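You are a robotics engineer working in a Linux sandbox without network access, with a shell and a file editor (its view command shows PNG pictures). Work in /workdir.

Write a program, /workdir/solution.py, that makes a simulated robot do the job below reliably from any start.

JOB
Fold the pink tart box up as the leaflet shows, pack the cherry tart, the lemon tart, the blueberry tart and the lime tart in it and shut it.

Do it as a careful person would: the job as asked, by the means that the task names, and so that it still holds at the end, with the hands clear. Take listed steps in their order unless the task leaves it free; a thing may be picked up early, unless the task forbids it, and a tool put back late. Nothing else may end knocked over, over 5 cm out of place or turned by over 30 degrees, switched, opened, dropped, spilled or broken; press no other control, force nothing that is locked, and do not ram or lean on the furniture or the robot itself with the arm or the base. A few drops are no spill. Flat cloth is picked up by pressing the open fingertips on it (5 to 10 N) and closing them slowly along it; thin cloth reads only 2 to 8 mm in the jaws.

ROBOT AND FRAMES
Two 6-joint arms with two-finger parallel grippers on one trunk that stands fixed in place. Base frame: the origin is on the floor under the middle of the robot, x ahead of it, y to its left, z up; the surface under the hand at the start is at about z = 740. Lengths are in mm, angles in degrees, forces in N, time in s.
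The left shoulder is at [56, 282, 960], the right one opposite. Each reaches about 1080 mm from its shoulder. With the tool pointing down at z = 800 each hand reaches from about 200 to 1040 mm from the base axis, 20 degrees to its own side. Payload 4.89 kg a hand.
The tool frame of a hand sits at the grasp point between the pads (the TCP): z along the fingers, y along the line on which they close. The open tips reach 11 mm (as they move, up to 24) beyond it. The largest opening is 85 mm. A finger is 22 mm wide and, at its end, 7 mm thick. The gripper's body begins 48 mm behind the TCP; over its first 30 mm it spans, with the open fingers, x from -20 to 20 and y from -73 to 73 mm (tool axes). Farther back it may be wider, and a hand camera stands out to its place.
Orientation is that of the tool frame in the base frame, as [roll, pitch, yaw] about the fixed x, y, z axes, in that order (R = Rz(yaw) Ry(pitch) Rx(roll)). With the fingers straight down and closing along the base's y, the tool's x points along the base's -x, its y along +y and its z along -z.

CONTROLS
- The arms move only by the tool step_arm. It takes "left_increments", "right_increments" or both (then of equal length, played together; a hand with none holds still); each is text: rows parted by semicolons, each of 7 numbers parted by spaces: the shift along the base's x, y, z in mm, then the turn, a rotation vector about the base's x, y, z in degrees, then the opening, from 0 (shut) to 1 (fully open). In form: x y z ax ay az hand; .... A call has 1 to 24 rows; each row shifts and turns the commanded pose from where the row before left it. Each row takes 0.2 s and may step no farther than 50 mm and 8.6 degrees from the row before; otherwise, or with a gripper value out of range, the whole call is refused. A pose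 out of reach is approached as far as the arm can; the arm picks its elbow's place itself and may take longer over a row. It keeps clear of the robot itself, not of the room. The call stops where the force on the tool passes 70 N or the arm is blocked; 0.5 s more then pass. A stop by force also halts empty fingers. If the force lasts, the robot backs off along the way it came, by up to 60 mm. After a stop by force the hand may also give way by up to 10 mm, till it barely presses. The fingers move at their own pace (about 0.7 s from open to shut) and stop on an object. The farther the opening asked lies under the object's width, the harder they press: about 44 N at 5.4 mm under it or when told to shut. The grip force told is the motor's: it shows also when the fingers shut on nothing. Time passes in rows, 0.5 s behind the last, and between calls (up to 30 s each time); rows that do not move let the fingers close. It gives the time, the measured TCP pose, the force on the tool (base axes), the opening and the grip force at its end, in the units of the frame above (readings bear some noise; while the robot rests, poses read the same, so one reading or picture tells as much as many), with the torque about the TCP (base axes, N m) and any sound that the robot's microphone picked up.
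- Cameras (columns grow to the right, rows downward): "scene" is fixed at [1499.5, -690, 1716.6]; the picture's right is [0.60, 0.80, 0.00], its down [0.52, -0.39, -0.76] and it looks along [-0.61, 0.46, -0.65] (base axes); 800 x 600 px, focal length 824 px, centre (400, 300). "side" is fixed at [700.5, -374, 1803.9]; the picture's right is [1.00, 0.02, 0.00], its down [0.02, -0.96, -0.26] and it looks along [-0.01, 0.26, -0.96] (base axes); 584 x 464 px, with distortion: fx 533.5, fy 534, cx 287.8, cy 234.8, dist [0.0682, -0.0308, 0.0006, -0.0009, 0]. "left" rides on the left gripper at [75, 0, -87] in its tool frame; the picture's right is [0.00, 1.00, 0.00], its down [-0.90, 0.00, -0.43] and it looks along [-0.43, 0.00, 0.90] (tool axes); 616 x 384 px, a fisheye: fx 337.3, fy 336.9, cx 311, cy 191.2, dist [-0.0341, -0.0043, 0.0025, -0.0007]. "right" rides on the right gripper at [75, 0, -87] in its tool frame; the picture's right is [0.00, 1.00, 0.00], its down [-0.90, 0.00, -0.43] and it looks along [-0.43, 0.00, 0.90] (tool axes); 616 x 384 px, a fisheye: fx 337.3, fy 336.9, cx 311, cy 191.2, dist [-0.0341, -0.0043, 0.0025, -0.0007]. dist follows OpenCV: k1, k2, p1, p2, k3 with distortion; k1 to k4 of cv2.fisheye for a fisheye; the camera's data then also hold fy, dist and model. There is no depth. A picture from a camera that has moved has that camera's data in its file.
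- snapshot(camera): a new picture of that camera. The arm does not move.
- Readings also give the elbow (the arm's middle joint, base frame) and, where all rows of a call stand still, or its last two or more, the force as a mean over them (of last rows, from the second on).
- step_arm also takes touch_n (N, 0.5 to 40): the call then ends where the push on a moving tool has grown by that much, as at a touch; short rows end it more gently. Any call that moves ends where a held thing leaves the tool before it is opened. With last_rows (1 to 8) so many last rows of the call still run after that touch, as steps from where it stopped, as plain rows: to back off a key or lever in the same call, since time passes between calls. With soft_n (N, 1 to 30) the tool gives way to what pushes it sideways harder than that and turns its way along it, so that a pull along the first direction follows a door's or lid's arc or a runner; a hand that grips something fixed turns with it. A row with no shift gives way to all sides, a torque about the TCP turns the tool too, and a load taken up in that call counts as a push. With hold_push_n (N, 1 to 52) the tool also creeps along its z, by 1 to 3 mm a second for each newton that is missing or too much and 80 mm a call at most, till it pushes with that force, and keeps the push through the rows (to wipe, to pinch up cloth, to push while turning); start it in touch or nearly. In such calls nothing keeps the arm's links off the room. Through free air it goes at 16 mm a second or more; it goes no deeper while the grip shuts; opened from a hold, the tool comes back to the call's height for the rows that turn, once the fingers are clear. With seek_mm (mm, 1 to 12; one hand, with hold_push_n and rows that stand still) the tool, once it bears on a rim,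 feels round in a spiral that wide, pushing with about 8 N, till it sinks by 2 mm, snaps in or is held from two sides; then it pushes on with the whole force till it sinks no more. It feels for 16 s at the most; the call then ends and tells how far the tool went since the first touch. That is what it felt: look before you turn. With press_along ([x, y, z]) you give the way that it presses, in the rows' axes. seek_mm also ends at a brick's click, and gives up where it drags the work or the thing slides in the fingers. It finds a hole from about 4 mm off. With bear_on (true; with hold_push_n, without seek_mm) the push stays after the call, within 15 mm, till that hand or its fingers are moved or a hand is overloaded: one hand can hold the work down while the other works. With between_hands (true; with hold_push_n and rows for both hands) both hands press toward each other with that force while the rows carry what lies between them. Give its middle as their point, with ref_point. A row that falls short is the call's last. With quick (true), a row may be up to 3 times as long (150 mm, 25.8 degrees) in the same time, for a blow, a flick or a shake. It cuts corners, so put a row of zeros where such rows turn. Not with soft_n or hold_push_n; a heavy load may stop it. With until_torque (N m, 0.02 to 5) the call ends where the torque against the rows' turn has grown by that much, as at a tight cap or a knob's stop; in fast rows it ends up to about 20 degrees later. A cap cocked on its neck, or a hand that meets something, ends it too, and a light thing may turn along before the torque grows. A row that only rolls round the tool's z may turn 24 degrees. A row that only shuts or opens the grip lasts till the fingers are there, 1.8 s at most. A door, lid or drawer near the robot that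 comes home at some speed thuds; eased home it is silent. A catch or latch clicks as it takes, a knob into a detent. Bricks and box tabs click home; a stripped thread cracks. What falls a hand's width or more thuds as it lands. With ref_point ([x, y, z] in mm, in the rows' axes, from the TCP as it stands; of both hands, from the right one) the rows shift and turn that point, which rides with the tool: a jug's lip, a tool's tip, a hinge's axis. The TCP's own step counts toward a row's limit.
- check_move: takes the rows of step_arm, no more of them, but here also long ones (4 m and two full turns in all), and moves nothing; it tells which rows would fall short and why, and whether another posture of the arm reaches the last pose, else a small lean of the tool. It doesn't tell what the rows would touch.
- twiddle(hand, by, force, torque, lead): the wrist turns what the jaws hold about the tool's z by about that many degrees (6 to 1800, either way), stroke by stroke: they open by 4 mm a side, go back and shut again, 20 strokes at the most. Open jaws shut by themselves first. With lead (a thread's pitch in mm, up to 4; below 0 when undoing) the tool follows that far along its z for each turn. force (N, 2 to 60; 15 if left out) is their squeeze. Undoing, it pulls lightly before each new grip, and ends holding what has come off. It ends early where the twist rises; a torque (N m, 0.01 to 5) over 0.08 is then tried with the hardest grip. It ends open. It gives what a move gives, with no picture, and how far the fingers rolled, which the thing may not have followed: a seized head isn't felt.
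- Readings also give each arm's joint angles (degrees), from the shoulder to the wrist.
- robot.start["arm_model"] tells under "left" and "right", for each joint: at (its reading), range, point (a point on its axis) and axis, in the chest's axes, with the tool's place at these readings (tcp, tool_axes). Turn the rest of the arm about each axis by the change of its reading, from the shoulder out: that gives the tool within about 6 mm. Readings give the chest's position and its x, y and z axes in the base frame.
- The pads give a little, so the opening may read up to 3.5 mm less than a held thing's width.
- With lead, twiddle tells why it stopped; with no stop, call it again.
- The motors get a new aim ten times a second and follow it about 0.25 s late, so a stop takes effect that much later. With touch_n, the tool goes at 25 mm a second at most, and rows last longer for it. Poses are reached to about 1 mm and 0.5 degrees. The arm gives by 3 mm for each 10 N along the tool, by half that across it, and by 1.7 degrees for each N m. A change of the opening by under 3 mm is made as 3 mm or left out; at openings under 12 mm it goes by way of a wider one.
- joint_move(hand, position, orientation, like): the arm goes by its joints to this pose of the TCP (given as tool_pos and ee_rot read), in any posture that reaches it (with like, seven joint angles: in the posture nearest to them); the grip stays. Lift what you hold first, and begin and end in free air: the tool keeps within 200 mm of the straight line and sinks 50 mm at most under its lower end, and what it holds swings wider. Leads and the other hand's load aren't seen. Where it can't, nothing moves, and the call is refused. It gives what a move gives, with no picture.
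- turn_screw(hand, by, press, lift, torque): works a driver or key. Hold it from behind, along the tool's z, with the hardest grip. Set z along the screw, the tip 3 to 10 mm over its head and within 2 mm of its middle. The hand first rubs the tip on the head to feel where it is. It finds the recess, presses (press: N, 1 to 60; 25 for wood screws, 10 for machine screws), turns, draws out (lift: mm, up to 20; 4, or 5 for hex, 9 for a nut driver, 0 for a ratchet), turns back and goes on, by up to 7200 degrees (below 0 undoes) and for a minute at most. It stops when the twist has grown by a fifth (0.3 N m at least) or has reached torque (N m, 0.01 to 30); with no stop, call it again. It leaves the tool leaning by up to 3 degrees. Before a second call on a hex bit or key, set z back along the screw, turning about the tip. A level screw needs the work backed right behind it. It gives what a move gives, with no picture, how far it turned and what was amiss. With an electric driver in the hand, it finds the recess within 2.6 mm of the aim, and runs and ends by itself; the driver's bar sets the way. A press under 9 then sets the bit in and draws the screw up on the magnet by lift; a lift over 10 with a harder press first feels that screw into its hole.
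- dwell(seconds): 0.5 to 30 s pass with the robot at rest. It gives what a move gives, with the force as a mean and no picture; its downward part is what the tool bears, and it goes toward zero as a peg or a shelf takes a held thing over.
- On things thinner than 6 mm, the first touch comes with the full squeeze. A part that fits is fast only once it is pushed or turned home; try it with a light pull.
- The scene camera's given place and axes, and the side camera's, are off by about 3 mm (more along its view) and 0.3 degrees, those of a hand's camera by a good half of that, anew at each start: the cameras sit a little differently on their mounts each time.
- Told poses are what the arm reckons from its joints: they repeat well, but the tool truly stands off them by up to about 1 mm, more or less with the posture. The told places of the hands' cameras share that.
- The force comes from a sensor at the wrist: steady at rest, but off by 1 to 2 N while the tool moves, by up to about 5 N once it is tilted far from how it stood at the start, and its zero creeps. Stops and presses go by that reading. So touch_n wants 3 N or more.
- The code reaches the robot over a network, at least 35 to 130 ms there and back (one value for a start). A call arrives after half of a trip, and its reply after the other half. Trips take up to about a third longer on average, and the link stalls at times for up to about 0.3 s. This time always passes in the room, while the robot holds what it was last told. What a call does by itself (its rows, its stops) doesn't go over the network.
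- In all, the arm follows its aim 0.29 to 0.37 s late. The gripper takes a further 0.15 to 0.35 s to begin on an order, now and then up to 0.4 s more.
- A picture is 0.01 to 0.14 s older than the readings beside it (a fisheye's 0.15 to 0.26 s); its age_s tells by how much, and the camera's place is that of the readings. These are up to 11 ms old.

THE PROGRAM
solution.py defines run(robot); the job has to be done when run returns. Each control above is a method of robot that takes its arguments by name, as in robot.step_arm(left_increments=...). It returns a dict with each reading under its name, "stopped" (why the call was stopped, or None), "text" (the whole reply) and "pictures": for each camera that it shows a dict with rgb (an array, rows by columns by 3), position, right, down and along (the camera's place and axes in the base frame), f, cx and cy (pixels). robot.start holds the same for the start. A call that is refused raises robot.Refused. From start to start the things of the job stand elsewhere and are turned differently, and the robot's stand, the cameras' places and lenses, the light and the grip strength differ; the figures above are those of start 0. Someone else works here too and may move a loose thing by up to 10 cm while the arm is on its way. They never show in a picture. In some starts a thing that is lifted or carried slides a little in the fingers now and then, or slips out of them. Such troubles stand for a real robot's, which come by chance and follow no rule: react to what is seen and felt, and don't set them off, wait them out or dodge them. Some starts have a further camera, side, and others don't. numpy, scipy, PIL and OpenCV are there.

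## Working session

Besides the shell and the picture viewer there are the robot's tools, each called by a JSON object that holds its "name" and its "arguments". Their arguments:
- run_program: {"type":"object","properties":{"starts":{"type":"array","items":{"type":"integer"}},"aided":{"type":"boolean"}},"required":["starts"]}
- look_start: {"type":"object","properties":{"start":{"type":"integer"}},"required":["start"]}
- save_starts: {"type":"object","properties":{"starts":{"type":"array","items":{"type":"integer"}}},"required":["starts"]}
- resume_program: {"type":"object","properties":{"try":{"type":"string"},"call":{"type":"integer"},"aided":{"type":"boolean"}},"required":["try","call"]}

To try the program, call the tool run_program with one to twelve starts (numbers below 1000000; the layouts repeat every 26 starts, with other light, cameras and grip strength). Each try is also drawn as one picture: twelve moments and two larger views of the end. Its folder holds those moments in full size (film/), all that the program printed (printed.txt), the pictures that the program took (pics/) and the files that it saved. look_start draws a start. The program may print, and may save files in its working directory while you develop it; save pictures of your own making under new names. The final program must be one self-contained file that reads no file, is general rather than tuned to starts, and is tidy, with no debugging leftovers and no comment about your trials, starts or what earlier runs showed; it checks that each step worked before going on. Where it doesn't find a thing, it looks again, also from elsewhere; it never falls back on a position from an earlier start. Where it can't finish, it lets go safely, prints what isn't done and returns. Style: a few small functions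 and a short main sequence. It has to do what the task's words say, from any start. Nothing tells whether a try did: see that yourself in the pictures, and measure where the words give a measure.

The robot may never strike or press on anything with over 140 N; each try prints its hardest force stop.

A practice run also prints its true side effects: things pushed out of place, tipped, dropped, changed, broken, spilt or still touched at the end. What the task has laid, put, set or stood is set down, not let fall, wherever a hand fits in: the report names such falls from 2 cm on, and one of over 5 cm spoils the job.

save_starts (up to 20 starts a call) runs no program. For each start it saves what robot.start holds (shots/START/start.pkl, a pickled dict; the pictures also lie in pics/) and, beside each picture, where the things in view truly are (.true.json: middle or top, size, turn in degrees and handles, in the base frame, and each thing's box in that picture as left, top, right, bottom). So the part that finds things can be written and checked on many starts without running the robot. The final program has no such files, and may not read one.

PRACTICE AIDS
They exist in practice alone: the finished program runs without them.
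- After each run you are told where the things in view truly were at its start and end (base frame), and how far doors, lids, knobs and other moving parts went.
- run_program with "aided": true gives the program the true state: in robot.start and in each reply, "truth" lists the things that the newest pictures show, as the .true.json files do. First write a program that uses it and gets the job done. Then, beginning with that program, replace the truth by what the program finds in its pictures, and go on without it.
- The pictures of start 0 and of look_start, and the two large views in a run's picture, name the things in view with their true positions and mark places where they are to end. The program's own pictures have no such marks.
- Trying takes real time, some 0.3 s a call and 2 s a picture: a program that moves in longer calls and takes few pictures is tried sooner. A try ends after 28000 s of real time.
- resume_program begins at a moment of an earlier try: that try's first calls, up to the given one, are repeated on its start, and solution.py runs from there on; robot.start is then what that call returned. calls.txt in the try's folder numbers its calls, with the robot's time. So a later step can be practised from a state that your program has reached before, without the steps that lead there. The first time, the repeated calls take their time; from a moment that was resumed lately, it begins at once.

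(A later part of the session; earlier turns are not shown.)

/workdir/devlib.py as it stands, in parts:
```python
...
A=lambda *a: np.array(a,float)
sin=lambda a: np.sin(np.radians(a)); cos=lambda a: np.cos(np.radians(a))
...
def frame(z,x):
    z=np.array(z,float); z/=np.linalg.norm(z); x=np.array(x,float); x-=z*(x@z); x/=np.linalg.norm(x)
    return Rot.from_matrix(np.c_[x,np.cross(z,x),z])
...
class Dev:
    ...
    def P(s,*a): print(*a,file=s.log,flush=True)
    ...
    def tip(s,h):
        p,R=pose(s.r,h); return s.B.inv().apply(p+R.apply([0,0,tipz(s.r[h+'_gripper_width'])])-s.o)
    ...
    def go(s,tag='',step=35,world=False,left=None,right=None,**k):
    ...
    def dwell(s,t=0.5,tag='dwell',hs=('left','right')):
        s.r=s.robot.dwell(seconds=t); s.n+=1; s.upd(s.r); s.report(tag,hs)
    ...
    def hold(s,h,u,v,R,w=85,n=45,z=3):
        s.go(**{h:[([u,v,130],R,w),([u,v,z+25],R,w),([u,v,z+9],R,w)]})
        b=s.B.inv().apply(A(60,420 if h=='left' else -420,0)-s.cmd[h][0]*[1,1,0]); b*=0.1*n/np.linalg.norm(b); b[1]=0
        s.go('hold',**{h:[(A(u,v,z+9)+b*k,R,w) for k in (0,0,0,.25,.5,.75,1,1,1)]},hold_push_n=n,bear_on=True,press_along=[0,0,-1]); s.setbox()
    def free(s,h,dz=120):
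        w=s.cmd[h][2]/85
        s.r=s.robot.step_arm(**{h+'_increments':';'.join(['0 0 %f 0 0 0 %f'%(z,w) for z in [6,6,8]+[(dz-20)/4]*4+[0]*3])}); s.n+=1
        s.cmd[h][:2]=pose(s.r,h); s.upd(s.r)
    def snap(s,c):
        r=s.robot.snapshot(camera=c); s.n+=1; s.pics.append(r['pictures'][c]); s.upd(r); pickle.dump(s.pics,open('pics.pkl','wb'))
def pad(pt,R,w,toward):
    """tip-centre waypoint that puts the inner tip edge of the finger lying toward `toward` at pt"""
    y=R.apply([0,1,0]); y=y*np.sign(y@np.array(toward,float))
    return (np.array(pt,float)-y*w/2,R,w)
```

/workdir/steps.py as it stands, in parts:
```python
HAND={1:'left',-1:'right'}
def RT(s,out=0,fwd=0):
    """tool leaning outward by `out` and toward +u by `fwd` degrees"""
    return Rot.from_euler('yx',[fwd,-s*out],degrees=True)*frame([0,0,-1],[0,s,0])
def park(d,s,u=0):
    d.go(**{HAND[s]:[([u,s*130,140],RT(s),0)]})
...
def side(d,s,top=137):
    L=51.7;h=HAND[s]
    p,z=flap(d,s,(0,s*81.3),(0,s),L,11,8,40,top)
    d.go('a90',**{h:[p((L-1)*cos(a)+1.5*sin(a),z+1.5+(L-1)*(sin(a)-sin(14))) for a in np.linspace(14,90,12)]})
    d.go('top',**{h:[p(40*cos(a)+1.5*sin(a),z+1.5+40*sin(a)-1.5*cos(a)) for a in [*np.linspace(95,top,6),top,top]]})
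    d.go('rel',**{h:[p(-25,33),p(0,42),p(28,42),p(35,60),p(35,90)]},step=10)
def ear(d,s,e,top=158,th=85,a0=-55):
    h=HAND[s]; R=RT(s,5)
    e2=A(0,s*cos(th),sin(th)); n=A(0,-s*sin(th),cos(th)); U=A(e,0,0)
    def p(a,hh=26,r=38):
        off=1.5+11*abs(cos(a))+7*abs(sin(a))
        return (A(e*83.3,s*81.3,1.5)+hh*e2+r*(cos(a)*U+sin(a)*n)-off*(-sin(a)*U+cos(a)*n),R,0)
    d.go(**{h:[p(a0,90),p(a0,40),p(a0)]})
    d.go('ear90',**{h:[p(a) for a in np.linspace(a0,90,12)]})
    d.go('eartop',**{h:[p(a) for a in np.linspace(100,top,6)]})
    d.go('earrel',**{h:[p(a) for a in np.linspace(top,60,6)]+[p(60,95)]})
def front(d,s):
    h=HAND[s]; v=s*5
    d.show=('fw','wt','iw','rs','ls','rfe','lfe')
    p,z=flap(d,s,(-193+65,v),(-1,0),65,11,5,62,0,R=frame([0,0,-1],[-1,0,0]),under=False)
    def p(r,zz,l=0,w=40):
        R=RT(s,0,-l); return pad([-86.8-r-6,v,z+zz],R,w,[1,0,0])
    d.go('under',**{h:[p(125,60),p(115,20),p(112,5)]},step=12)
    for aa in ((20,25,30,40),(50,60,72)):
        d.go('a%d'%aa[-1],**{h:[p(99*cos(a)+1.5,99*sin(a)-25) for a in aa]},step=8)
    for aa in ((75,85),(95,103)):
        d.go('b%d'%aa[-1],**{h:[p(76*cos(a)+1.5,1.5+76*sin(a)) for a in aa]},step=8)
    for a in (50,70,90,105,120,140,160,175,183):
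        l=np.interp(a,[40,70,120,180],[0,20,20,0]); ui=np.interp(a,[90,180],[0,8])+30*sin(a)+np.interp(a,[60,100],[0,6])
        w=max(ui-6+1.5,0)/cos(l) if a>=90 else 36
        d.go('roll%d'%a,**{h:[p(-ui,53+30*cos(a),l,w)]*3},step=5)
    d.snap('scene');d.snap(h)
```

```bash
cd /workdir && python -c "
from PIL import Image
import glob
ims=[Image.open('runs/017_start13/'+f).convert('RGB') for f in ['film/07_170s.png','film/08_185s.png','pics/096_right.png','pics/111_right.png']]
print([i.size for i in ims])
W=Image.new('RGB',(1232,846))
W.paste(ims[0].resize((616,462)),(0,0));W.paste(ims[1].resize((616,462)),(616,0));W.paste(ims[2],(0,462));W.paste(ims[3],(616,462));W.save('pics/a.png')"
```

```text
[(640, 400), (640, 400), (616, 384), (616, 384)]
```

View /workdir/pics/a.png

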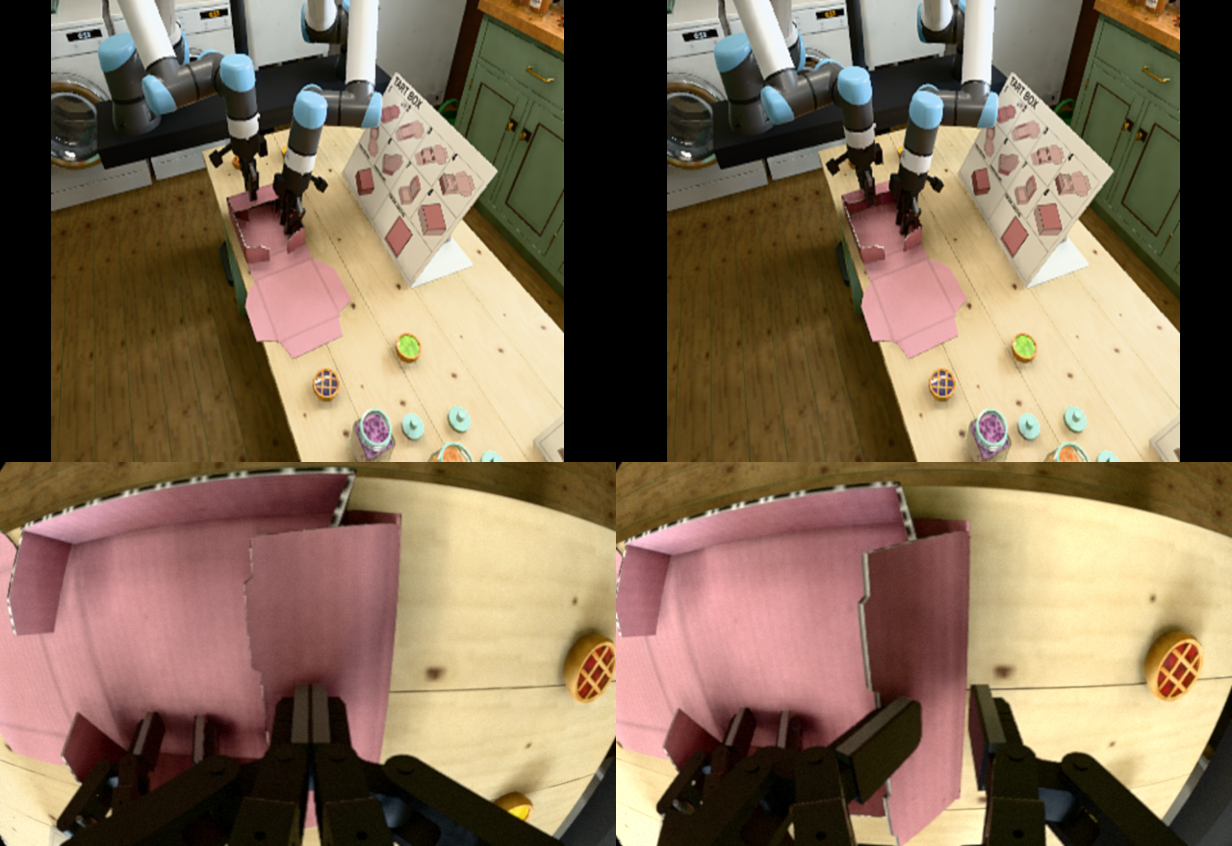

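```bash
cd /workdir
python - <<'E'
s=open('steps.py').read()
i=s.index('def front(d,s')
s=s[:i]+'''def ratchet(d,s,edge,out,L,strokes,R):
    h=HAND[s]; out=A(*out,0); hinge=A(*edge,0)-L*out
    p=lambda r,z:(hinge+out*(r+11)+[0,0,z],R,0)
    d.go(**{h:[p(L+7,120),p(L+7,20),p(L+7,6)]})
    d.go('touch',**{h:[p(L+7,-8)]},step=1.5,touch_n=3); z=d.tip(h)[2]+0.2
    for inter,lift in strokes:
        d.go('lift',**{h:[p(L+7,z+0.3),p(L+3,z+0.3),p(L,z)]+[p(L-inter,z)]*3+[p((L-inter)*cos(a),z+(L-inter)*sin(a)) for a in [*np.linspace(0,lift,2+lift//6)[1:],lift,lift]]},step=8)
        d.go('off',**{h:[p(L*cos(a)+6,z+L*sin(a)) for a in np.linspace(lift,0,4)[:-1]]+[p(L+7,z+3)]},step=8)
    return z
def front(d,s):
    h=HAND[s]; v=s*5
    d.show=('fw','wt','iw','rs','ls','rfe','lfe')
    z=ratchet(d,s,(-193,v),(-1,0),70,((5,8),(3,35),(3,60)),frame([0,0,-1],[-1,0,0]))
    def p(r,zz,l=0,w=0):
        R=RT(s,0,-l); return pad([-86.8-r-6,v,z+zz],R,w,[1,0,0])
    d.go('under',**{h:[p(118,30),p(112,5)]},step=12)
    for aa in ((20,25,30,40),(50,60,72)):
        d.go('a%d'%aa[-1],**{h:[p(99*cos(a)+1.5,99*sin(a)-25) for a in aa]},step=8)
    for aa in ((75,85),(95,103)):
        d.go('b%d'%aa[-1],**{h:[p(78*cos(a)+1.5,1.5+78*sin(a)) for a in aa]},step=8)
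    for a in (50,65,80,90,100,110):
        d.go('roll%d'%a,**{h:[p(-2-32*sin(a),53+32*cos(a))]*3},step=5)
    d.snap('scene');d.snap(h)
'''
open('steps.py','w').write(s)
E
cat > exp.py <<'E'
def run(robot):
    d=Dev(robot); d.n=52
    d.snap('right'); front(d,-1)
E
cat devlib.py steps.py exp.py > solution.py
```

```text
(no output)
```

{"name": "resume_program", "arguments": {"try": "011_start13", "call": 52, "aided": true}}

```text
start 13: the program ran to its end; ended at 172 s after 22 calls; force stops 0; side effects: tart box is still touched; tart box inner is still touched; picture: runs/019_start13/film.png
truly, at the start (base frame, mm): pink tart box middle [590.0, -87.0, 741.0], turned -91.0 degrees; cherry tart middle [318.0, -133.0, 750.0], turned -30.0 degrees; pink tart box inside top [592.0, -87.0, 743.0], turned -91.0 degrees; lemon tart middle [339.0, 32.0, 750.0], turned -57.0 degrees; blueberry tart middle [1019.0, -149.0, 750.0], turned -27.0 degrees; lime tart middle [1024.0, 45.0, 750.0], turned -154.0 degrees; box leaflet middle [700.0, 241.0, 873.0], turned -3.0 degrees; pink tart box left side middle [592.0, 20.0, 741.0], turned to -0.0 degrees (shut 90.0, open 0.0); pink tart box left back ear middle [704.0, 18.0, 741.0], turned to 0.0 degrees (shut 90.0, open 0.0); pink tart box left front ear middle [480.0, 22.0, 741.0], turned to -0.0 degrees (shut 90.0, open 0.0); pink tart box right side middle [588.0, -194.0, 741.0], turned to -0.0 degrees (shut 90.0, open 0.0); pink tart box right front ear middle [476.0, -192.0, 741.0], turned to -0.0 degrees (shut 90.0, open 0.0); pink tart box right back ear middle [700.0, -196.0, 741.0], turned to 0.0 degrees (shut 90.0, open 0.0); pink tart box front wall middle [478.0, -85.0, 741.0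], turned to -0.0 degrees (shut 90.0, open 0.0); pink tart box left lid wing middle [815.0, 5.0, 741.0], turned to 0.0 degrees (shut 90.0, open 0.0); pink tart box back wall middle [702.0, -89.0, 741.0], turned to -0.0 degrees (shut 90.0, open 0.0)
truly, at the end (base frame, mm): pink tart box middle [597.0, -138.0, 741.0], turned -89.0 degrees; cherry tart middle [318.0, -133.0, 750.0], turned -30.0 degrees; pink tart box inside top [598.0, -138.0, 743.0], turned -89.0 degrees; lemon tart middle [339.0, 32.0, 750.0], turned -57.0 degrees; blueberry tart middle [1019.0, -149.0, 750.0], turned -27.0 degrees; lime tart middle [1024.0, 45.0, 750.0], turned -154.0 degrees; pink tart box inner wall middle [521.0, -139.0, 793.0], turned to 11.9 degrees (shut 90.0, open 0.0); pink tart box left side middle [595.0, -54.0, 767.0], turned to 84.3 degrees (shut 90.0, open 0.0); pink tart box wall top middle [493.0, -139.0, 789.0], turned to 96.4 degrees (shut 90.0, open 0.0); pink tart box front wall middle [500.0, -139.0, 765.0], turned to 66.1 degrees (shut 90.0, open 0.0); pink tart box left back ear middle [687.0, -80.0, 770.0], turned to 73.6 degrees (shut 90.0, open 0.0); pink tart box right front ear middle [533.0, -200.0, 769.0], turned to 130.6 degrees (shut 90.0, open 0.0); pink tart box left front ear middle [533.0, -75.0, 769.0], turned to 134.8 degrees (shut 90.0, open 0.0); pink tart box back wall middle [709.0, -136.0, 741.0], turned to 0.0 degrees (shut 90.0, open 0.0); pink tart box right side middle [598.0, -221.0, 767.0], turned to 85.1 degrees (shut 90.0, open 0.0); pink tart box right back ear middle [688.0, -193.0, 769.0], turned to 74.2 degrees (shut 90.0, open 0.0)
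truly, parts that move: pink tart box left side turns from 90 (shut) to 0 (open) degrees: -0 at the start, -0 to 84.3 on the way, 84.3 at the end; pink tart box left back ear turns from 90 (shut) to 0 (open) degrees: 0 at the start, 0 to 73.7 on the way, 73.6 at the end; pink tart box left front ear turns from 90 (shut) to 0 (open) degrees: -0 at the start, -0 to 134.8 on the way, 134.8 at the end; pink tart box right side turns from 90 (shut) to 0 (open) degrees: -0 at the start, -0 to 85.1 on the way, 85.1 at the end; pink tart box right front ear turns from 90 (shut) to 0 (open) degrees: -0 at the start, -0 to 130.7 on the way, 130.6 at the end; pink tart box right back ear turns from 90 (shut) to 0 (open) degrees: 0 at the start, 0 to 74.3 on the way, 74.2 at the end; pink tart box front wall turns from 90 (shut) to 0 (open) degrees: -0 at the start, -0 to 69.1 on the way, 66.1 at the end; pink tart box left lid wing turns from 90 (shut) to 0 (open) degrees: 0 at the start, 0 to 0 on the way, 0 at the end
```

```bash
cd /workdir && ./L | cut -c1-170
```

```text
/workdir/runs/019_start13
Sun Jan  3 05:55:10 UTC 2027
55 touch r[-211.4 -5.0 -0.4] w0/15 F[-1 -1 5] | 0 0 1 -90 0 lfe=74 ls=62 rfe=73 rs=64
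56 lift r[-202.6 -4.8 7.6] w0/11 F[-11 -1 1] | 1 1 1 -90 0 fw=2 lfe=74 ls=62 rfe=73 rs=64 wt=2
57 off r[-210.9 -4.7 2.7] w0/15 F[-0 -0 1] | 1 1 1 -90 0 lfe=74 ls=62 rfe=73 rs=64
58 lift r[-192.0 -4.6 38.1] w0/11 F[-9 -1 2] | 1 1 1 -90 0 fw=9 iw=14 lfe=74 ls=62 rfe=73 rs=64 wt=15
59 off r[-211.2 -4.1 3.1] w0/15 F[0 -1 1] | 1 1 1 -90 0 lfe=74 ls=62 rfe=73 rs=64
60 lift r[-167.8 -4.4 57.7] w0/15 F[-0 -1 0] | 2 1 1 -90 0 lfe=74 ls=62 rfe=73 rs=64 wt=14
61 off r[-211.3 -4.8 2.4] w0/16 F[-0 -0 0] | 2 1 1 -90 0 lfe=74 ls=62 rfe=73 rs=64 wt=14
62 under r[-205.3 -4.6 4.1] w0/15 F[-1 -1 1] | 2 1 1 -90 0 lfe=74 ls=62 rfe=73 rs=64 wt=14
63 a40 r[-171.9 -5.1 40.1] w0/15 F[-9 -3 9] | 7 1 1 -89 0 iw=15 lfe=74 ls=62 rfe=73 rs=64 wt=46
64 a72 r[-125.6 -4.9 68.1] w0/15 F[-3 0 0] | 7 1 1 -89 0 fw=22 iw=14 lfe=74 ls=62 rfe=73 rs=64 wt=70
65 b85 r[-101.2 -4.8 78.5] w0/15 F[-2 1 1] | 7 1 1 -89 0 fw=36 iw=12 lfe=74 ls=62 rfe=73 rs=64 wt=72
66 b103 r[-77.2 -4.5 77.1] w0/15 F[-2 0 3] | 7 1 1 -89 0 fw=51 iw=12 lfe=83 ls=62 rfe=82 rs=64 wt=77
67 roll50 r[-66.0 -4.3 74.2] w0/14 F[-2 0 4] | 7 1 1 -89 0 fw=59 iw=12 lfe=93 ls=63 rfe=92 rs=64 wt=78
68 roll65 r[-59.6 -4.3 70.9] w0/15 F[1 -1 13] | 7 1 1 -89 0 fw=64 iw=12 lfe=103 ls=64 rfe=102 rs=65 wt=79
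69 roll80 r[-55.7 -4.3 65.7] w0/15 F[3 -1 20] | 7 1 1 -89 0 fw=68 iw=13 lfe=114 ls=67 rfe=113 rs=68 wt=81
70 roll90 r[-53.9 -4.2 61.9] w0/11 F[5 -1 22] | 7 1 1 -89 0 fw=69 iw=13 lfe=122 ls=71 rfe=121 rs=73 wt=85
71 roll100 r[-54.5 -3.9 56.7] w0/11 F[4 -2 24] | 7 1 1 -89 0 fw=67 iw=12 lfe=132 ls=80 rfe=129 rs=82 wt=94
72 roll110 r[-55.0 -4.0 54.8] w0/11 F[4 -3 33] | 7 1 1 -89 0 fw=66 iw=12 lfe=135 ls=84 rfe=131 rs=85 wt=96
```

```bash
cd /workdir && python - <<'E'
s=open('steps.py').read()
i=s.index('def front(d,s')
s=s[:i]+'''def front(d,s):
    h=HAND[s]; v=s*3
    d.show=('fw','wt','iw','rs','ls','rfe','lfe')
    z=ratchet(d,s,(-193,v),(-1,0),55.5,((5,10),(3.5,78)),frame([0,0,-1],[-1,0,0]))
    D=lambda a:A(-cos(a),0,sin(a))
    c=lambda al,ph,r:A(-86.8,v,z+1.5)+50.7*D(al)+r*D(al+ph)+2*D(al+ph-90)
    def p(pt,l):
        return (pt+5.5*D(-l),RT(s,0,-l),0)
    d.go('under',**{h:[p(A(-200,v,20),0),p(A(-178,v,z+10),30)]},step=12)
    d.go('edge',**{h:[p(c(0,ph,55)-27*D(60),30) for ph in (40,50,60)]},step=6)
    for aa in ((10,20,30),(40,50,60),(70,80,91)):
        d.go('a%d'%aa[-1],**{h:[p(c(a,60,28),30-a/3) for a in aa]},step=8)
    for ph in (75,90,100):
        d.go('roll%d'%ph,**{h:[p(c(91,ph,28),-(ph-60)/4)]*3},step=5)
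    d.snap(h)
    q=c(91,100,28)-[3,0,0]
    d.go('open',**{h:[pad(q,RT(s,0,10),w,[1,0,0]) for w in [*range(4,37,4),36,36]]})
    d.go('lean',**{h:[pad(q,RT(s,0,-l),36,[1,0,0]) for l in (-5,0,5,10,15)]})
    for ph in (105,120,135,150,165,175,180,185):
        l=np.interp(ph,[120,170],[15,0]); t=A(-86.8+6.3,v,z+52.2)+24*D(90+ph)+1.5*D(ph)
        d.go('pinch%d'%ph,**{h:[pad(t,RT(s,0,-l),(t[0]+88.3)/cos(l),[1,0,0])]*3},step=4)
    d.snap(h)
'''
s=s.replace("def ear(d,s,e,top=158,th=85,a0=-55):","def ear(d,s,e,top=158,th=85,a0=-35):")
s=s.replace("[p(a) for a in np.linspace(top,60,6)]+[p(60,95)]})","[p(a) for a in np.linspace(top,60,6)]+[p(60,95)]})\n    if e<0: d.go('nudge',**{h:[([0,s*125,95],R,0),([0,s*125,38],R,0),([0,s*93,38],R,0),([0,s*93,38],R,0),([0,s*112,38],R,0),([0,s*112,95],R,0)]},step=12)")
open('steps.py','w').write(s)
E
cat > exp.py <<'E'
def run(robot):
    d=Dev(robot); d.n=7; P=d.P; d.P=lambda *a: P(*a) if len(a)>1 and a[1] in('top','rel','nudge','earrel','') else 0
    d.go(right=[([0,-150,200],RT(-1),0)]); d.snap('right')
    side(d,-1,152); park(d,-1); d.free('left'); park(d,1); d.hold('right',0,-40,RT(-1,10)); side(d,1,152); ear(d,1,1); ear(d,1,-1); park(d,1); d.free('right'); park(d,-1)
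    d.hold('left',25,45,RT(1,15),w=30); ear(d,-1,1); ear(d,-1,-1); d.P=P
    d.snap('right'); front(d,-1)
E
cat devlib.py steps.py exp.py > solution.py
```

```text
(no output)
```

{"name": "resume_program", "arguments": {"try": "011_start13", "call": 7, "aided": true}}

```text
start 13: the program ran to its end; ended at 200 s after 77 calls; force stops 0; side effects: tart box is still touched; tart box inner is still touched; picture: runs/020_start13/film.png
truly, at the start (base frame, mm): pink tart box middle [590.0, -87.0, 741.0], turned -91.0 degrees; cherry tart middle [318.0, -133.0, 750.0], turned -30.0 degrees; pink tart box inside top [592.0, -87.0, 743.0], turned -91.0 degrees; lemon tart middle [339.0, 32.0, 750.0], turned -57.0 degrees; blueberry tart middle [1019.0, -149.0, 750.0], turned -27.0 degrees; lime tart middle [1024.0, 45.0, 750.0], turned -154.0 degrees; box leaflet middle [700.0, 241.0, 873.0], turned -3.0 degrees; pink tart box left side middle [592.0, 20.0, 741.0], turned to -0.0 degrees (shut 90.0, open 0.0); pink tart box left back ear middle [704.0, 18.0, 741.0], turned to 0.0 degrees (shut 90.0, open 0.0); pink tart box left front ear middle [480.0, 22.0, 741.0], turned to -0.0 degrees (shut 90.0, open 0.0); pink tart box right side middle [588.0, -194.0, 741.0], turned to -0.0 degrees (shut 90.0, open 0.0); pink tart box right front ear middle [476.0, -192.0, 741.0], turned to -0.0 degrees (shut 90.0, open 0.0); pink tart box right back ear middle [700.0, -196.0, 741.0], turned to 0.0 degrees (shut 90.0, open 0.0); pink tart box front wall middle [478.0, -85.0, 741.0], turned to -0.0 degrees (shut 90.0, open 0.0); pink tart box left lid wing middle [815.0, 5.0, 741.0], turned to 0.0 degrees (shut 90.0, open 0.0); pink tart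 box back wall middle [702.0, -89.0, 741.0], turned to -0.0 degrees (shut 90.0, open 0.0)
truly, at the end (base frame, mm): pink tart box middle [592.0, -139.0, 741.0], turned -90.0 degrees; cherry tart middle [318.0, -133.0, 750.0], turned -30.0 degrees; pink tart box inside top [594.0, -139.0, 743.0], turned -90.0 degrees; lemon tart middle [339.0, 32.0, 750.0], turned -57.0 degrees; blueberry tart middle [1019.0, -149.0, 750.0], turned -27.0 degrees; lime tart middle [1024.0, 45.0, 750.0], turned -154.0 degrees; pink tart box wall top middle [503.0, -139.0, 793.0], turned to 77.2 degrees (shut 90.0, open 0.0); pink tart box inner wall middle [531.0, -139.0, 798.0], turned to 11.9 degrees (shut 90.0, open 0.0); pink tart box front wall middle [503.0, -139.0, 767.0], turned to 83.4 degrees (shut 90.0, open 0.0); pink tart box left side middle [592.0, -55.0, 767.0], turned to 84.4 degrees (shut 90.0, open 0.0); pink tart box right front ear middle [514.0, -194.0, 770.0], turned to 99.8 degrees (shut 90.0, open 0.0); pink tart box left front ear middle [514.0, -83.0, 770.0], turned to 100.9 degrees (shut 90.0, open 0.0); pink tart box left back ear middle [682.0, -83.0, 770.0], turned to 76.3 degrees (shut 90.0, open 0.0); pink tart box back wall middle [704.0, -139.0, 741.0], turned to 0.0 degrees (shut 90.0, open 0.0); pink tart box right side middle [592.0, -223.0, 767.0], turned to 84.6 degrees (shut 90.0, open 0.0); pink tart box right back ear middle [682.0, -195.0, 770.0], turned to 76.4 degrees (shut 90.0, open 0.0)
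truly, parts that move: pink tart box left side turns from 90 (shut) to 0 (open) degrees: -0 at the start, -0 to 143.4 on the way, 84.4 at the end; pink tart box left back ear turns from 90 (shut) to 0 (open) degrees: 0 at the start, -18.2 to 148.4 on the way, 76.3 at the end; pink tart box left front ear turns from 90 (shut) to 0 (open) degrees: -0 at the start, -18.3 to 150 on the way, 100.9 at the end; pink tart box right side turns from 90 (shut) to 0 (open) degrees: -0 at the start, -0 to 144.8 on the way, 84.6 at the end; pink tart box right front ear turns from 90 (shut) to 0 (open) degrees: -0 at the start, -21.6 to 148.3 on the way, 99.8 at the end; pink tart box right back ear turns from 90 (shut) to 0 (open) degrees: 0 at the start, -21.6 to 148.9 on the way, 76.4 at the end; pink tart box front wall turns from 90 (shut) to 0 (open) degrees: -0 at the start, -0 to 93.3 on the way, 83.4 at the end; pink tart box left lid wing turns from 90 (shut) to 0 (open) degrees: 0 at the start, 0 to 0 on the way, 0 at the end
```

```bash
cd /workdir && ./L | cut -c1-190
```

```text
/workdir/runs/020_start13
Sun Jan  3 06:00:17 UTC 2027
17 top r[0.8 -59.6 24.7] w0/11 F[-4 -12 10] | 0 2 1 -90 0 rbe=-22 rfe=-22 rs=145
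18 rel r[0.7 -125.8 89.3] w0/17 F[0 -1 -0] | 0 2 1 -90 0 rbe=-8 rfe=-8 rs=74
31 top l[0.1 59.7 25.2] w0/11 F[-2 10 9] | 1 -1 1 -90 0 lbe=-18 lfe=-18 ls=143 rbe=-8 rfe=-8 rs=74
32 rel l[0.4 126.3 88.9] w0/17 F[-0 -0 1] | 1 -1 1 -90 0 lbe=-6 lfe=-6 ls=74 rbe=-8 rfe=-8 rs=74
36 earrel l[114.4 63.2 96.9] w0/18 F[-0 1 0] | 1 -1 1 -90 0 lbe=76 ls=69 rbe=-8 rfe=-8 rs=74
40 earrel l[-113.6 63.5 97.0] w0/17 F[-0 0 -1] | 1 -1 1 -90 0 lbe=76 lfe=77 ls=70 rbe=-8 rfe=-8 rs=74
42 nudge l[-0.1 111.5 94.0] w0/17 F[-0 1 -0] | 1 -1 1 -90 0 lbe=76 lfe=77 ls=74 rbe=-8 rfe=-8 rs=74
51 earrel r[114.0 -63.6 98.2] w0/17 F[0 -1 0] | 1 0 1 -90 0 lbe=76 lfe=77 ls=74 rbe=76 rs=70
55 earrel r[-113.8 -63.1 97.1] w0/16 F[-0 0 0] | 1 0 1 -90 0 lbe=76 lfe=77 ls=74 rbe=76 rfe=76 rs=70
57 nudge r[0.1 -111.2 94.3] w0/17 F[-1 -1 0] | 1 0 1 -90 0 lbe=76 lfe=77 ls=74 rbe=76 rfe=76 rs=75
60 touch r[-211.0 -1.9 -0.3] w0/17 F[-1 -0 3] | 1 0 1 -90 0 lfe=77 ls=74 rfe=76 rs=75
61 lift r[-202.6 -3.2 7.5] w0/11 F[-10 -2 -0] | 1 -1 1 -90 0 fw=2 lfe=77 ls=74 rfe=76 rs=75 wt=2
62 off r[-210.9 -3.3 3.1] w0/17 F[-0 -1 0] | 1 -1 1 -90 0 lfe=77 ls=74 rfe=76 rs=75
63 lift r[-160.7 -3.0 51.6] w0/10 F[-3 -1 2] | 2 -1 1 -90 0 fw=6 iw=14 lfe=77 ls=74 rfe=76 rs=75 wt=58
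64 off r[-211.5 -3.5 2.5] w0/17 F[-0 -0 1] | 2 -1 1 -90 0 iw=3 lfe=77 ls=74 rfe=76 rs=75 wt=27
65 under r[-182.6 -3.6 7.1] w0/17 F[-1 -0 2] | 2 -1 1 -90 0 iw=4 lfe=77 ls=74 rfe=76 rs=75 wt=30
66 edge r[-158.3 -3.4 21.9] w0/17 F[-2 -1 1] | 2 -1 1 -90 0 fw=8 iw=9 lfe=77 ls=74 rfe=76 rs=75 wt=46
67 a30 r[-137.7 -2.8 52.1] w0/17 F[-2 0 0] | 2 -1 1 -90 0 fw=35 iw=8 lfe=77 ls=74 rfe=76 rs=75 wt=46
68 a60 r[-104.8 -2.7 70.1] w0/17 F[-3 0 1] | 2 -1 1 -90 0 fw=63 iw=8 lfe=80 ls=73 rfe=80 rs=73 wt=45
69 a91 r[-68.6 -3.4 69.1] w0/17 F[-5 -2 6] | 2 -1 1 -90 0 fw=92 iw=7 lfe=105 ls=72 rfe=105 rs=72 wt=44
70 roll75 r[-65.1 -3.3 66.0] w0/17 F[-8 -3 13] | 2 -1 1 -90 0 fw=93 iw=7 lfe=110 ls=74 rfe=110 rs=74 wt=50
71 roll90 r[-63.0 -3.5 61.6] w0/16 F[-7 -3 20] | 2 -1 1 -90 0 fw=92 iw=9 lfe=115 ls=77 rfe=114 rs=77 wt=60
72 roll100 r[-60.9 -3.3 58.1] w0/18 F[-2 -4 20] | 2 -1 1 -90 0 fw=93 iw=12 lfe=120 ls=82 rfe=119 rs=82 wt=66
74 open r[-77.1 -3.3 54.9] w40/0 F[0 -2 5] | 2 -1 1 -90 0 fw=83 iw=11 lfe=107 ls=82 rfe=107 rs=82 wt=76
75 lean r[-78.0 -3.2 47.0] w42/1 F[-1 -0 5] | 2 -1 1 -90 0 fw=80 iw=9 lfe=97 ls=80 rfe=96 rs=80 wt=72
76 pinch105 r[-72.6 -3.0 45.4] w36/1 F[-3 0 4] | 2 -1 1 -90 0 fw=89 iw=7 lfe=106 ls=80 rfe=105 rs=80 wt=65
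77 pinch120 r[-73.2 -3.0 40.3] w37/0 F[-3 0 4] | 2 -1 1 -90 0 fw=89 iw=6 lfe=106 ls=80 rfe=105 rs=80 wt=65 stopped in row 4 (right hand): the held thing left the tool; the commanded pose is 
78 pinch135 r[-75.0 -2.8 37.8] w36/3 F[-1 -2 9] | 2 -1 1 -90 0 fw=88 iw=6 lfe=104 ls=80 rfe=103 rs=80 wt=64
79 pinch150 r[-75.7 -2.8 37.4] w34/0 F[-2 -0 5] | 2 -1 1 -90 0 fw=88 iw=7 lfe=104 ls=81 rfe=104 rs=81 wt=67 stopped in row 3 (right hand): the held thing left the tool; the commanded pose is
80 pinch165 r[-77.9 -2.8 35.1] w31/6 F[-1 0 4] | 2 -1 1 -90 0 fw=88 iw=9 lfe=106 ls=83 rfe=105 rs=83 wt=72 stopped in row 4 (right hand): the held thing left the tool; the commanded pose is 
81 pinch175 r[-80.3 -2.9 34.5] w31/6 F[1 -2 14] | 2 -1 1 -90 0 fw=86 iw=11 lfe=104 ls=84 rfe=102 rs=84 wt=74
82 pinch180 r[-81.1 -2.9 34.0] w32/4 F[2 -2 14] | 2 -1 1 -90 0 fw=85 iw=12 lfe=102 ls=84 rfe=101 rs=84 wt=76
83 pinch185 r[-82.3 -2.9 33.7] w32/5 F[1 -2 13] | 2 -1 1 -90 0 fw=84 iw=12 lfe=101 ls=84 rfe=100 rs=84 wt=77
```

```bash
cd /workdir && cat > exp.py <<'E'
def run(robot):
    d=Dev(robot); d.n=69; s=-1; h='right'; v=-3; z=0
    d.show=('fw','wt','iw','rs','ls','rfe','lfe')
    d.snap('right')
    D=lambda a:A(-cos(a),0,sin(a))
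    for u,zz,l in ((-64,60,0),(-61,52,0),(-58,45,0),(-54,38,3),(-55,32,6),(-59,27,9),(-64,23,12),(-69,21,12),(-73,20,12),(-77,20,12),(-80,20,12)):
        d.go('roll',right=[([u,v,zz],RT(s,0,l),0)]*3,step=4)
    d.go('rel',right=[([-55,v,25],RT(s,0,5),0),([-55,-40,120],RT(s),0)]); d.snap(h); d.snap('scene'); d.dwell()
E
cat devlib.py steps.py exp.py > solution.py
```

```text
(no output)
```

{"name": "resume_program", "arguments": {"try": "020_start13", "call": 69, "aided": true}}

```text
start 13: the program ran to its end; ended at 200 s after 16 calls; force stops 4, the hardest at 81 N; side effects: tart box is still touched; picture: runs/021_start13/film.png
truly, at the start (base frame, mm): pink tart box middle [590.0, -87.0, 741.0], turned -91.0 degrees; cherry tart middle [318.0, -133.0, 750.0], turned -30.0 degrees; pink tart box inside top [592.0, -87.0, 743.0], turned -91.0 degrees; lemon tart middle [339.0, 32.0, 750.0], turned -57.0 degrees; blueberry tart middle [1019.0, -149.0, 750.0], turned -27.0 degrees; lime tart middle [1024.0, 45.0, 750.0], turned -154.0 degrees; box leaflet middle [700.0, 241.0, 873.0], turned -3.0 degrees; pink tart box left side middle [592.0, 20.0, 741.0], turned to -0.0 degrees (shut 90.0, open 0.0); pink tart box left back ear middle [704.0, 18.0, 741.0], turned to 0.0 degrees (shut 90.0, open 0.0); pink tart box left front ear middle [480.0, 22.0, 741.0], turned to -0.0 degrees (shut 90.0, open 0.0); pink tart box right side middle [588.0, -194.0, 741.0], turned to -0.0 degrees (shut 90.0, open 0.0); pink tart box right front ear middle [476.0, -192.0, 741.0], turned to -0.0 degrees (shut 90.0, open 0.0); pink tart box right back ear middle [700.0, -196.0, 741.0], turned to 0.0 degrees (shut 90.0, open 0.0); pink tart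 box front wall middle [478.0, -85.0, 741.0], turned to -0.0 degrees (shut 90.0, open 0.0); pink tart box left lid wing middle [815.0, 5.0, 741.0], turned to 0.0 degrees (shut 90.0, open 0.0); pink tart box back wall middle [702.0, -89.0, 741.0], turned to -0.0 degrees (shut 90.0, open 0.0)
truly, at the end (base frame, mm): pink tart box middle [574.0, -140.0, 741.0], turned -92.0 degrees; cherry tart middle [318.0, -133.0, 750.0], turned -30.0 degrees; pink tart box inside top [576.0, -140.0, 743.0], turned -92.0 degrees; lemon tart middle [339.0, 32.0, 750.0], turned -57.0 degrees; blueberry tart middle [1019.0, -149.0, 750.0], turned -27.0 degrees; lime tart middle [1024.0, 45.0, 750.0], turned -154.0 degrees; pink tart box left back ear middle [675.0, -78.0, 773.0], turned to 56.7 degrees (shut 90.0, open 0.0); pink tart box left side middle [578.0, -52.0, 766.0], turned to 74.2 degrees (shut 90.0, open 0.0); pink tart box back wall middle [686.0, -144.0, 741.0], turned to 0.0 degrees (shut 90.0, open 0.0); pink tart box inner wall middle [480.0, -136.0, 805.0], turned to 33.6 degrees (shut 90.0, open 0.0); pink tart box right front ear middle [482.0, -197.0, 774.0], turned to 76.9 degrees (shut 90.0, open 0.0); pink tart box right back ear middle [662.0, -205.0, 773.0], turned to 76.1 degrees (shut 90.0, open 0.0); pink tart box right side middle [571.0, -228.0, 766.0], turned to 74.8 degrees (shut 90.0, open 0.0); pink tart box wall top middle [459.0, -136.0, 786.0], turned to 54.5 degrees (shut 90.0, open 0.0); pink tart box left front ear middle [487.0, -76.0, 774.0], turned to 77.3 degrees (shut 90.0, open 0.0); pink tart box front wall middle [473.0, -136.0, 762.0], turned to 54.1 degrees (shut 90.0, open 0.0)
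truly, parts that move: pink tart box left side turns from 90 (shut) to 0 (open) degrees: -0 at the start, -0 to 143.4 on the way, 74.2 at the end; pink tart box left back ear turns from 90 (shut) to 0 (open) degrees: 0 at the start, -18.2 to 148.4 on the way, 56.7 at the end; pink tart box left front ear turns from 90 (shut) to 0 (open) degrees: -0 at the start, -18.3 to 150 on the way, 77.3 at the end; pink tart box right side turns from 90 (shut) to 0 (open) degrees: -0 at the start, -0 to 144.8 on the way, 74.8 at the end; pink tart box right front ear turns from 90 (shut) to 0 (open) degrees: -0 at the start, -21.6 to 148.3 on the way, 76.9 at the end; pink tart box right back ear turns from 90 (shut) to 0 (open) degrees: 0 at the start, -21.6 to 148.9 on the way, 76.1 at the end; pink tart box front wall turns from 90 (shut) to 0 (open) degrees: -0 at the start, -0 to 95.1 on the way, 54.1 at the end; pink tart box left lid wing turns from 90 (shut) to 0 (open) degrees: 0 at the start, 0 to 0 on the way, 0 at the end
```

```bash
cd /workdir && ./L | cut -c1-190
```

```text
/workdir/runs/021_start13
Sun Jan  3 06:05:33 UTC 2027
71 roll r[-65.2 -2.3 65.9] w0/17 F[-12 -3 21] | 0 0 1 -90 0 fw=95 iw=5 lfe=112 ls=74 rfe=112 rs=74 wt=48
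72 roll r[-63.2 -2.4 63.2] w0/17 F[-18 -4 34] | 0 0 1 -90 0 fw=95 lfe=116 ls=75 rfe=116 rs=76 wt=58
73 roll r[-60.6 -2.4 59.1] w0/13 F[-22 -5 42] | 0 0 1 -90 0 fw=95 lfe=121 ls=79 rfe=121 rs=79 wt=67
74 roll r[-59.0 -2.4 57.4] w4/16 F[-30 -4 57] | 0 1 1 -90 0 fw=95 iw=2 lfe=123 ls=80 rfe=123 rs=80 wt=70
75 stops so far: 1, the hardest at 72 N
75 roll r[-56.7 -2.9 59.7] w0/17 F[-3 -1 8] | 6 0 1 -89 0 fw=93 iw=9 lfe=121 ls=80 rfe=119 rs=80 wt=67 stopped in row 3 (right hand): the force on the tool passed its limit at 72 N (the read
76 stops so far: 2, the hardest at 81 N
76 roll r[-54.2 -3.0 58.9] w0/17 F[-2 -0 8] | 7 0 1 -89 0 fw=93 iw=10 lfe=120 ls=82 rfe=118 rs=82 wt=68 stopped in row 9 (right hand): the force on the tool passed its limit at 81 N (the rea
77 stops so far: 3, the hardest at 81 N
77 roll r[-52.3 -3.3 57.6] w0/17 F[-3 -1 8] | 8 0 1 -89 0 fw=91 iw=11 lfe=116 ls=84 rfe=106 rs=86 wt=72 stopped in row 10 (right hand): the force on the tool passed its limit at 79 N (the re
78 stops so far: 4, the hardest at 81 N
78 roll r[-53.7 -3.3 52.2] w0/11 F[-1 0 7] | 8 0 1 -89 0 fw=90 iw=11 lfe=107 ls=90 rfe=98 rs=89 wt=85 stopped in row 13 (right hand): the force on the tool passed its limit at 74 N (the read
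79 roll r[-71.9 -3.5 19.6] w0/16 F[3 -0 6] | -11 -1 1 -92 0 fw=89 iw=63 lfe=90 ls=90 rfe=90 rs=90 wt=96
80 roll r[-74.8 -3.3 19.5] w0/17 F[6 0 4] | -14 -1 1 -92 0 fw=89 iw=63 lfe=90 ls=90 rfe=90 rs=90 wt=96
81 roll r[-78.6 -3.4 19.2] w0/16 F[5 1 3] | -18 -1 1 -92 0 fw=89 iw=63 lfe=90 ls=90 rfe=90 rs=90 wt=96
82 rel r[-55.8 -41.1 118.1] w0/17 F[-0 -0 -0] | -18 -1 1 -92 0 fw=54 iw=34 lfe=77 ls=74 rfe=77 rs=75 wt=54
85 dwell l[30.3 45.4 4.7] w30/0 F[-0 -1 3] r[-55.7 -40.9 117.8] w0/17 F[-0 -0 -1] | -18 -1 1 -92 0 fw=54 iw=34 lfe=77 ls=74 rfe=77 rs=75 wt=54
```

```bash
cd /workdir && cat > exp.py <<'E'
def run(robot):
    d=Dev(robot); d.n=72; s=-1; h='right'; v=-3; z=0
    d.show=('fw','wt','iw','rs','ls','rfe','lfe')
    d.snap('right')
    for u,zz,l in ((-62,54,0),(-68,52,0),(-72,50,0),(-66,49,0),(-61,47,0),(-58,42,0),(-57,36,3),(-58,31,6),(-60,27,9),(-63,24,12),(-66,22,12),(-69,21,12),(-72,20,12),(-75,20,12),(-78,20,12)):
        if d.go('roll',right=[([u,v,zz],RT(s,0,l),0)]*3,step=4): break
    d.go('rel',right=[([-55,v,25],RT(s,0,5),0),([-55,-40,120],RT(s),0)]); d.snap(h); d.snap('scene'); d.dwell()
E
cat devlib.py steps.py exp.py > solution.py
```

```text
(no output)
```

{"name": "resume_program", "arguments": {"try": "020_start13", "call": 69, "aided": true}}

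```text
start 13: the program ran to its end; ended at 193 s after 14 calls; force stops 1, the hardest at 72 N; side effects: tart box is still touched; picture: runs/022_start13/film.png
truly, at the start (base frame, mm): pink tart box middle [590.0, -87.0, 741.0], turned -91.0 degrees; cherry tart middle [318.0, -133.0, 750.0], turned -30.0 degrees; pink tart box inside top [592.0, -87.0, 743.0], turned -91.0 degrees; lemon tart middle [339.0, 32.0, 750.0], turned -57.0 degrees; blueberry tart middle [1019.0, -149.0, 750.0], turned -27.0 degrees; lime tart middle [1024.0, 45.0, 750.0], turned -154.0 degrees; box leaflet middle [700.0, 241.0, 873.0], turned -3.0 degrees; pink tart box left side middle [592.0, 20.0, 741.0], turned to -0.0 degrees (shut 90.0, open 0.0); pink tart box left back ear middle [704.0, 18.0, 741.0], turned to 0.0 degrees (shut 90.0, open 0.0); pink tart box left front ear middle [480.0, 22.0, 741.0], turned to -0.0 degrees (shut 90.0, open 0.0); pink tart box right side middle [588.0, -194.0, 741.0], turned to -0.0 degrees (shut 90.0, open 0.0); pink tart box right front ear middle [476.0, -192.0, 741.0], turned to -0.0 degrees (shut 90.0, open 0.0); pink tart box right back ear middle [700.0, -196.0, 741.0], turned to 0.0 degrees (shut 90.0, open 0.0); pink tart box front wall middle [478.0, -85.0, 741.0], turned to -0.0 degrees (shut 90.0, open 0.0); pink tart box left lid wing middle [815.0, 5.0, 741.0], turned to 0.0 degrees (shut 90.0, open 0.0); pink tart box back wall middle [702.0, -89.0, 741.0], turned to -0.0 degrees (shut 90.0, open 0.0)
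truly, at the end (base frame, mm): pink tart box middle [594.0, -140.0, 741.0], turned -90.0 degrees; cherry tart middle [318.0, -133.0, 750.0], turned -30.0 degrees; pink tart box inside top [596.0, -140.0, 743.0], turned -90.0 degrees; lemon tart middle [339.0, 32.0, 750.0], turned -57.0 degrees; blueberry tart middle [1019.0, -149.0, 750.0], turned -27.0 degrees; lime tart middle [1024.0, 45.0, 750.0], turned -154.0 degrees; pink tart box left side middle [594.0, -51.0, 766.0], turned to 74.3 degrees (shut 90.0, open 0.0); pink tart box left back ear middle [684.0, -77.0, 774.0], turned to 76.2 degrees (shut 90.0, open 0.0); pink tart box inner wall middle [481.0, -141.0, 813.0], turned to 3.5 degrees (shut 90.0, open 0.0); pink tart box back wall middle [707.0, -139.0, 742.0], turned to 0.0 degrees (shut 90.0, open 0.0); pink tart box right front ear middle [505.0, -201.0, 774.0], turned to 76.5 degrees (shut 90.0, open 0.0); pink tart box left front ear middle [504.0, -80.0, 774.0], turned to 77.3 degrees (shut 90.0, open 0.0); pink tart box wall top middle [476.0, -141.0, 785.0], turned to 45.2 degrees (shut 90.0, open 0.0); pink tart box right back ear middle [685.0, -200.0, 773.0], turned to 76.4 degrees (shut 90.0, open 0.0); pink tart box front wall middle [492.0, -141.0, 762.0], turned to 51.4 degrees (shut 90.0, open 0.0); pink tart box right side middle [595.0, -228.0, 766.0], turned to 74.8 degrees (shut 90.0, open 0.0)
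truly, parts that move: pink tart box left side turns from 90 (shut) to 0 (open) degrees: -0 at the start, -0 to 87.2 on the way, 74.3 at the end; pink tart box left back ear turns from 90 (shut) to 0 (open) degrees: 0 at the start, 0 to 76.3 on the way, 76.2 at the end; pink tart box left front ear turns from 90 (shut) to 0 (open) degrees: -0 at the start, -0 to 123.7 on the way, 77.3 at the end; pink tart box right side turns from 90 (shut) to 0 (open) degrees: -0 at the start, -0 to 87.2 on the way, 74.8 at the end; pink tart box right front ear turns from 90 (shut) to 0 (open) degrees: -0 at the start, -0 to 123.2 on the way, 76.5 at the end; pink tart box right back ear turns from 90 (shut) to 0 (open) degrees: 0 at the start, 0 to 76.4 on the way, 76.4 at the end; pink tart box front wall turns from 90 (shut) to 0 (open) degrees: -0 at the start, -0 to 95.2 on the way, 51.4 at the end; pink tart box left lid wing turns from 90 (shut) to 0 (open) degrees: 0 at the start, 0 to 0 on the way, 0 at the end
```

```bash
cd /workdir && ./L | cut -c1-190
```

```text
/workdir/runs/022_start13
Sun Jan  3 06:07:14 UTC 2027
74 roll r[-63.8 -2.2 64.2] w0/17 F[-17 -5 31] | 0 0 1 -90 0 fw=95 lfe=115 ls=75 rfe=114 rs=75 wt=56
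75 roll r[-64.7 -2.3 58.1] w0/11 F[-1 -2 18] | 0 0 1 -90 0 fw=91 iw=11 lfe=118 ls=81 rfe=117 rs=81 wt=68
76 roll r[-67.3 -2.3 57.3] w0/11 F[4 -2 20] | 0 0 1 -90 0 fw=89 iw=11 lfe=117 ls=82 rfe=116 rs=82 wt=73
77 roll r[-63.6 -2.4 55.6] w0/11 F[-4 -3 20] | 0 0 1 -90 0 fw=92 iw=11 lfe=122 ls=85 rfe=122 rs=85 wt=74
78 roll r[-63.5 -2.4 55.3] w0/11 F[-16 -2 27] | 0 0 1 -90 0 fw=92 iw=10 lfe=123 ls=85 rfe=122 rs=85 wt=75
79 roll r[-62.1 -2.1 55.0] w0/11 F[-24 -4 39] | 0 0 1 -90 0 fw=92 iw=10 lfe=123 ls=86 rfe=122 rs=86 wt=76
80 roll r[-60.6 -2.1 54.3] w1/14 F[-25 -4 50] | 0 0 1 -90 0 fw=92 iw=9 lfe=123 ls=86 rfe=123 rs=86 wt=78
81 roll r[-60.3 -2.2 53.6] w2/15 F[-23 -5 63] | 1 0 1 -90 0 fw=92 iw=8 lfe=124 ls=87 rfe=123 rs=87 wt=80
82 stops so far: 1, the hardest at 72 N
82 roll r[-57.5 -2.5 56.0] w0/17 F[-2 -2 10] | 2 0 1 -90 0 fw=91 iw=9 lfe=117 ls=86 rfe=115 rs=86 wt=78 stopped in row 3 (right hand): the force on the tool passed its limit at 72 N (the rea
83 rel r[-56.1 -39.8 117.3] w0/17 F[0 -1 0] | 2 -1 1 -90 0 fw=51 iw=4 lfe=77 ls=74 rfe=76 rs=75 wt=45
86 dwell l[26.8 45.2 4.8] w31/1 F[-1 0 8] r[-56.1 -39.8 117.3] w0/18 F[-0 -0 0] | 2 -1 1 -90 0 fw=51 iw=4 lfe=77 ls=74 rfe=76 rs=75 wt=45
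```

```bash
cd /workdir
cat > exp.py <<'E'
def run(robot):
    d=Dev(robot); d.n=69; s=-1; h='right'; v=-3; z=0
    d.show=('fw','wt','iw','rs','ls','rfe','lfe')
    d.snap('right')
    d.go('press',right=[([-68,v,62],RT(s,0,-8),0)]*3,step=4)
    d.free('left'); 
    R=RT(1); d.go(left=[([60,125,100],R,0),([60,125,40],R,0)]); d.go('nl',left=[([60,92,40],R,0)]*3,step=6); d.go('',left=[([60,110,42],R,0),([60,110,100],R,0)])
    R=RT(1,25); d.go(left=[([60,-125,90],R,0),([60,-125,40],R,0)]); d.go('nr',left=[([60,-98,40],R,0)]*3,step=6); d.go('',left=[([60,-115,42],R,0),([60,-115,100],R,0)])
    d.hold('left',35,45,RT(1,10),w=30)
    for u,zz,l in ((-66,57,0),(-63,52,0),(-61,47,0),(-60,42,0),(-59,36,3),(-59,31,6),(-61,27,9),(-63,24,12),(-66,22,12),(-69,21,12),(-72,20,12),(-75,20,12),(-78,20,12)):
        if d.go('roll',right=[([u,v,zz],RT(s,0,l),0)]*3,step=4) or d.r['right_contact_force'][2]>40: break
    d.go('rel',right=[([-55,v,25],RT(s,0,5),0),([-55,-40,120],RT(s),0)]); d.snap(h); d.snap('scene'); d.dwell()
E
cat devlib.py steps.py exp.py > solution.py
```

```text
(no output)
```

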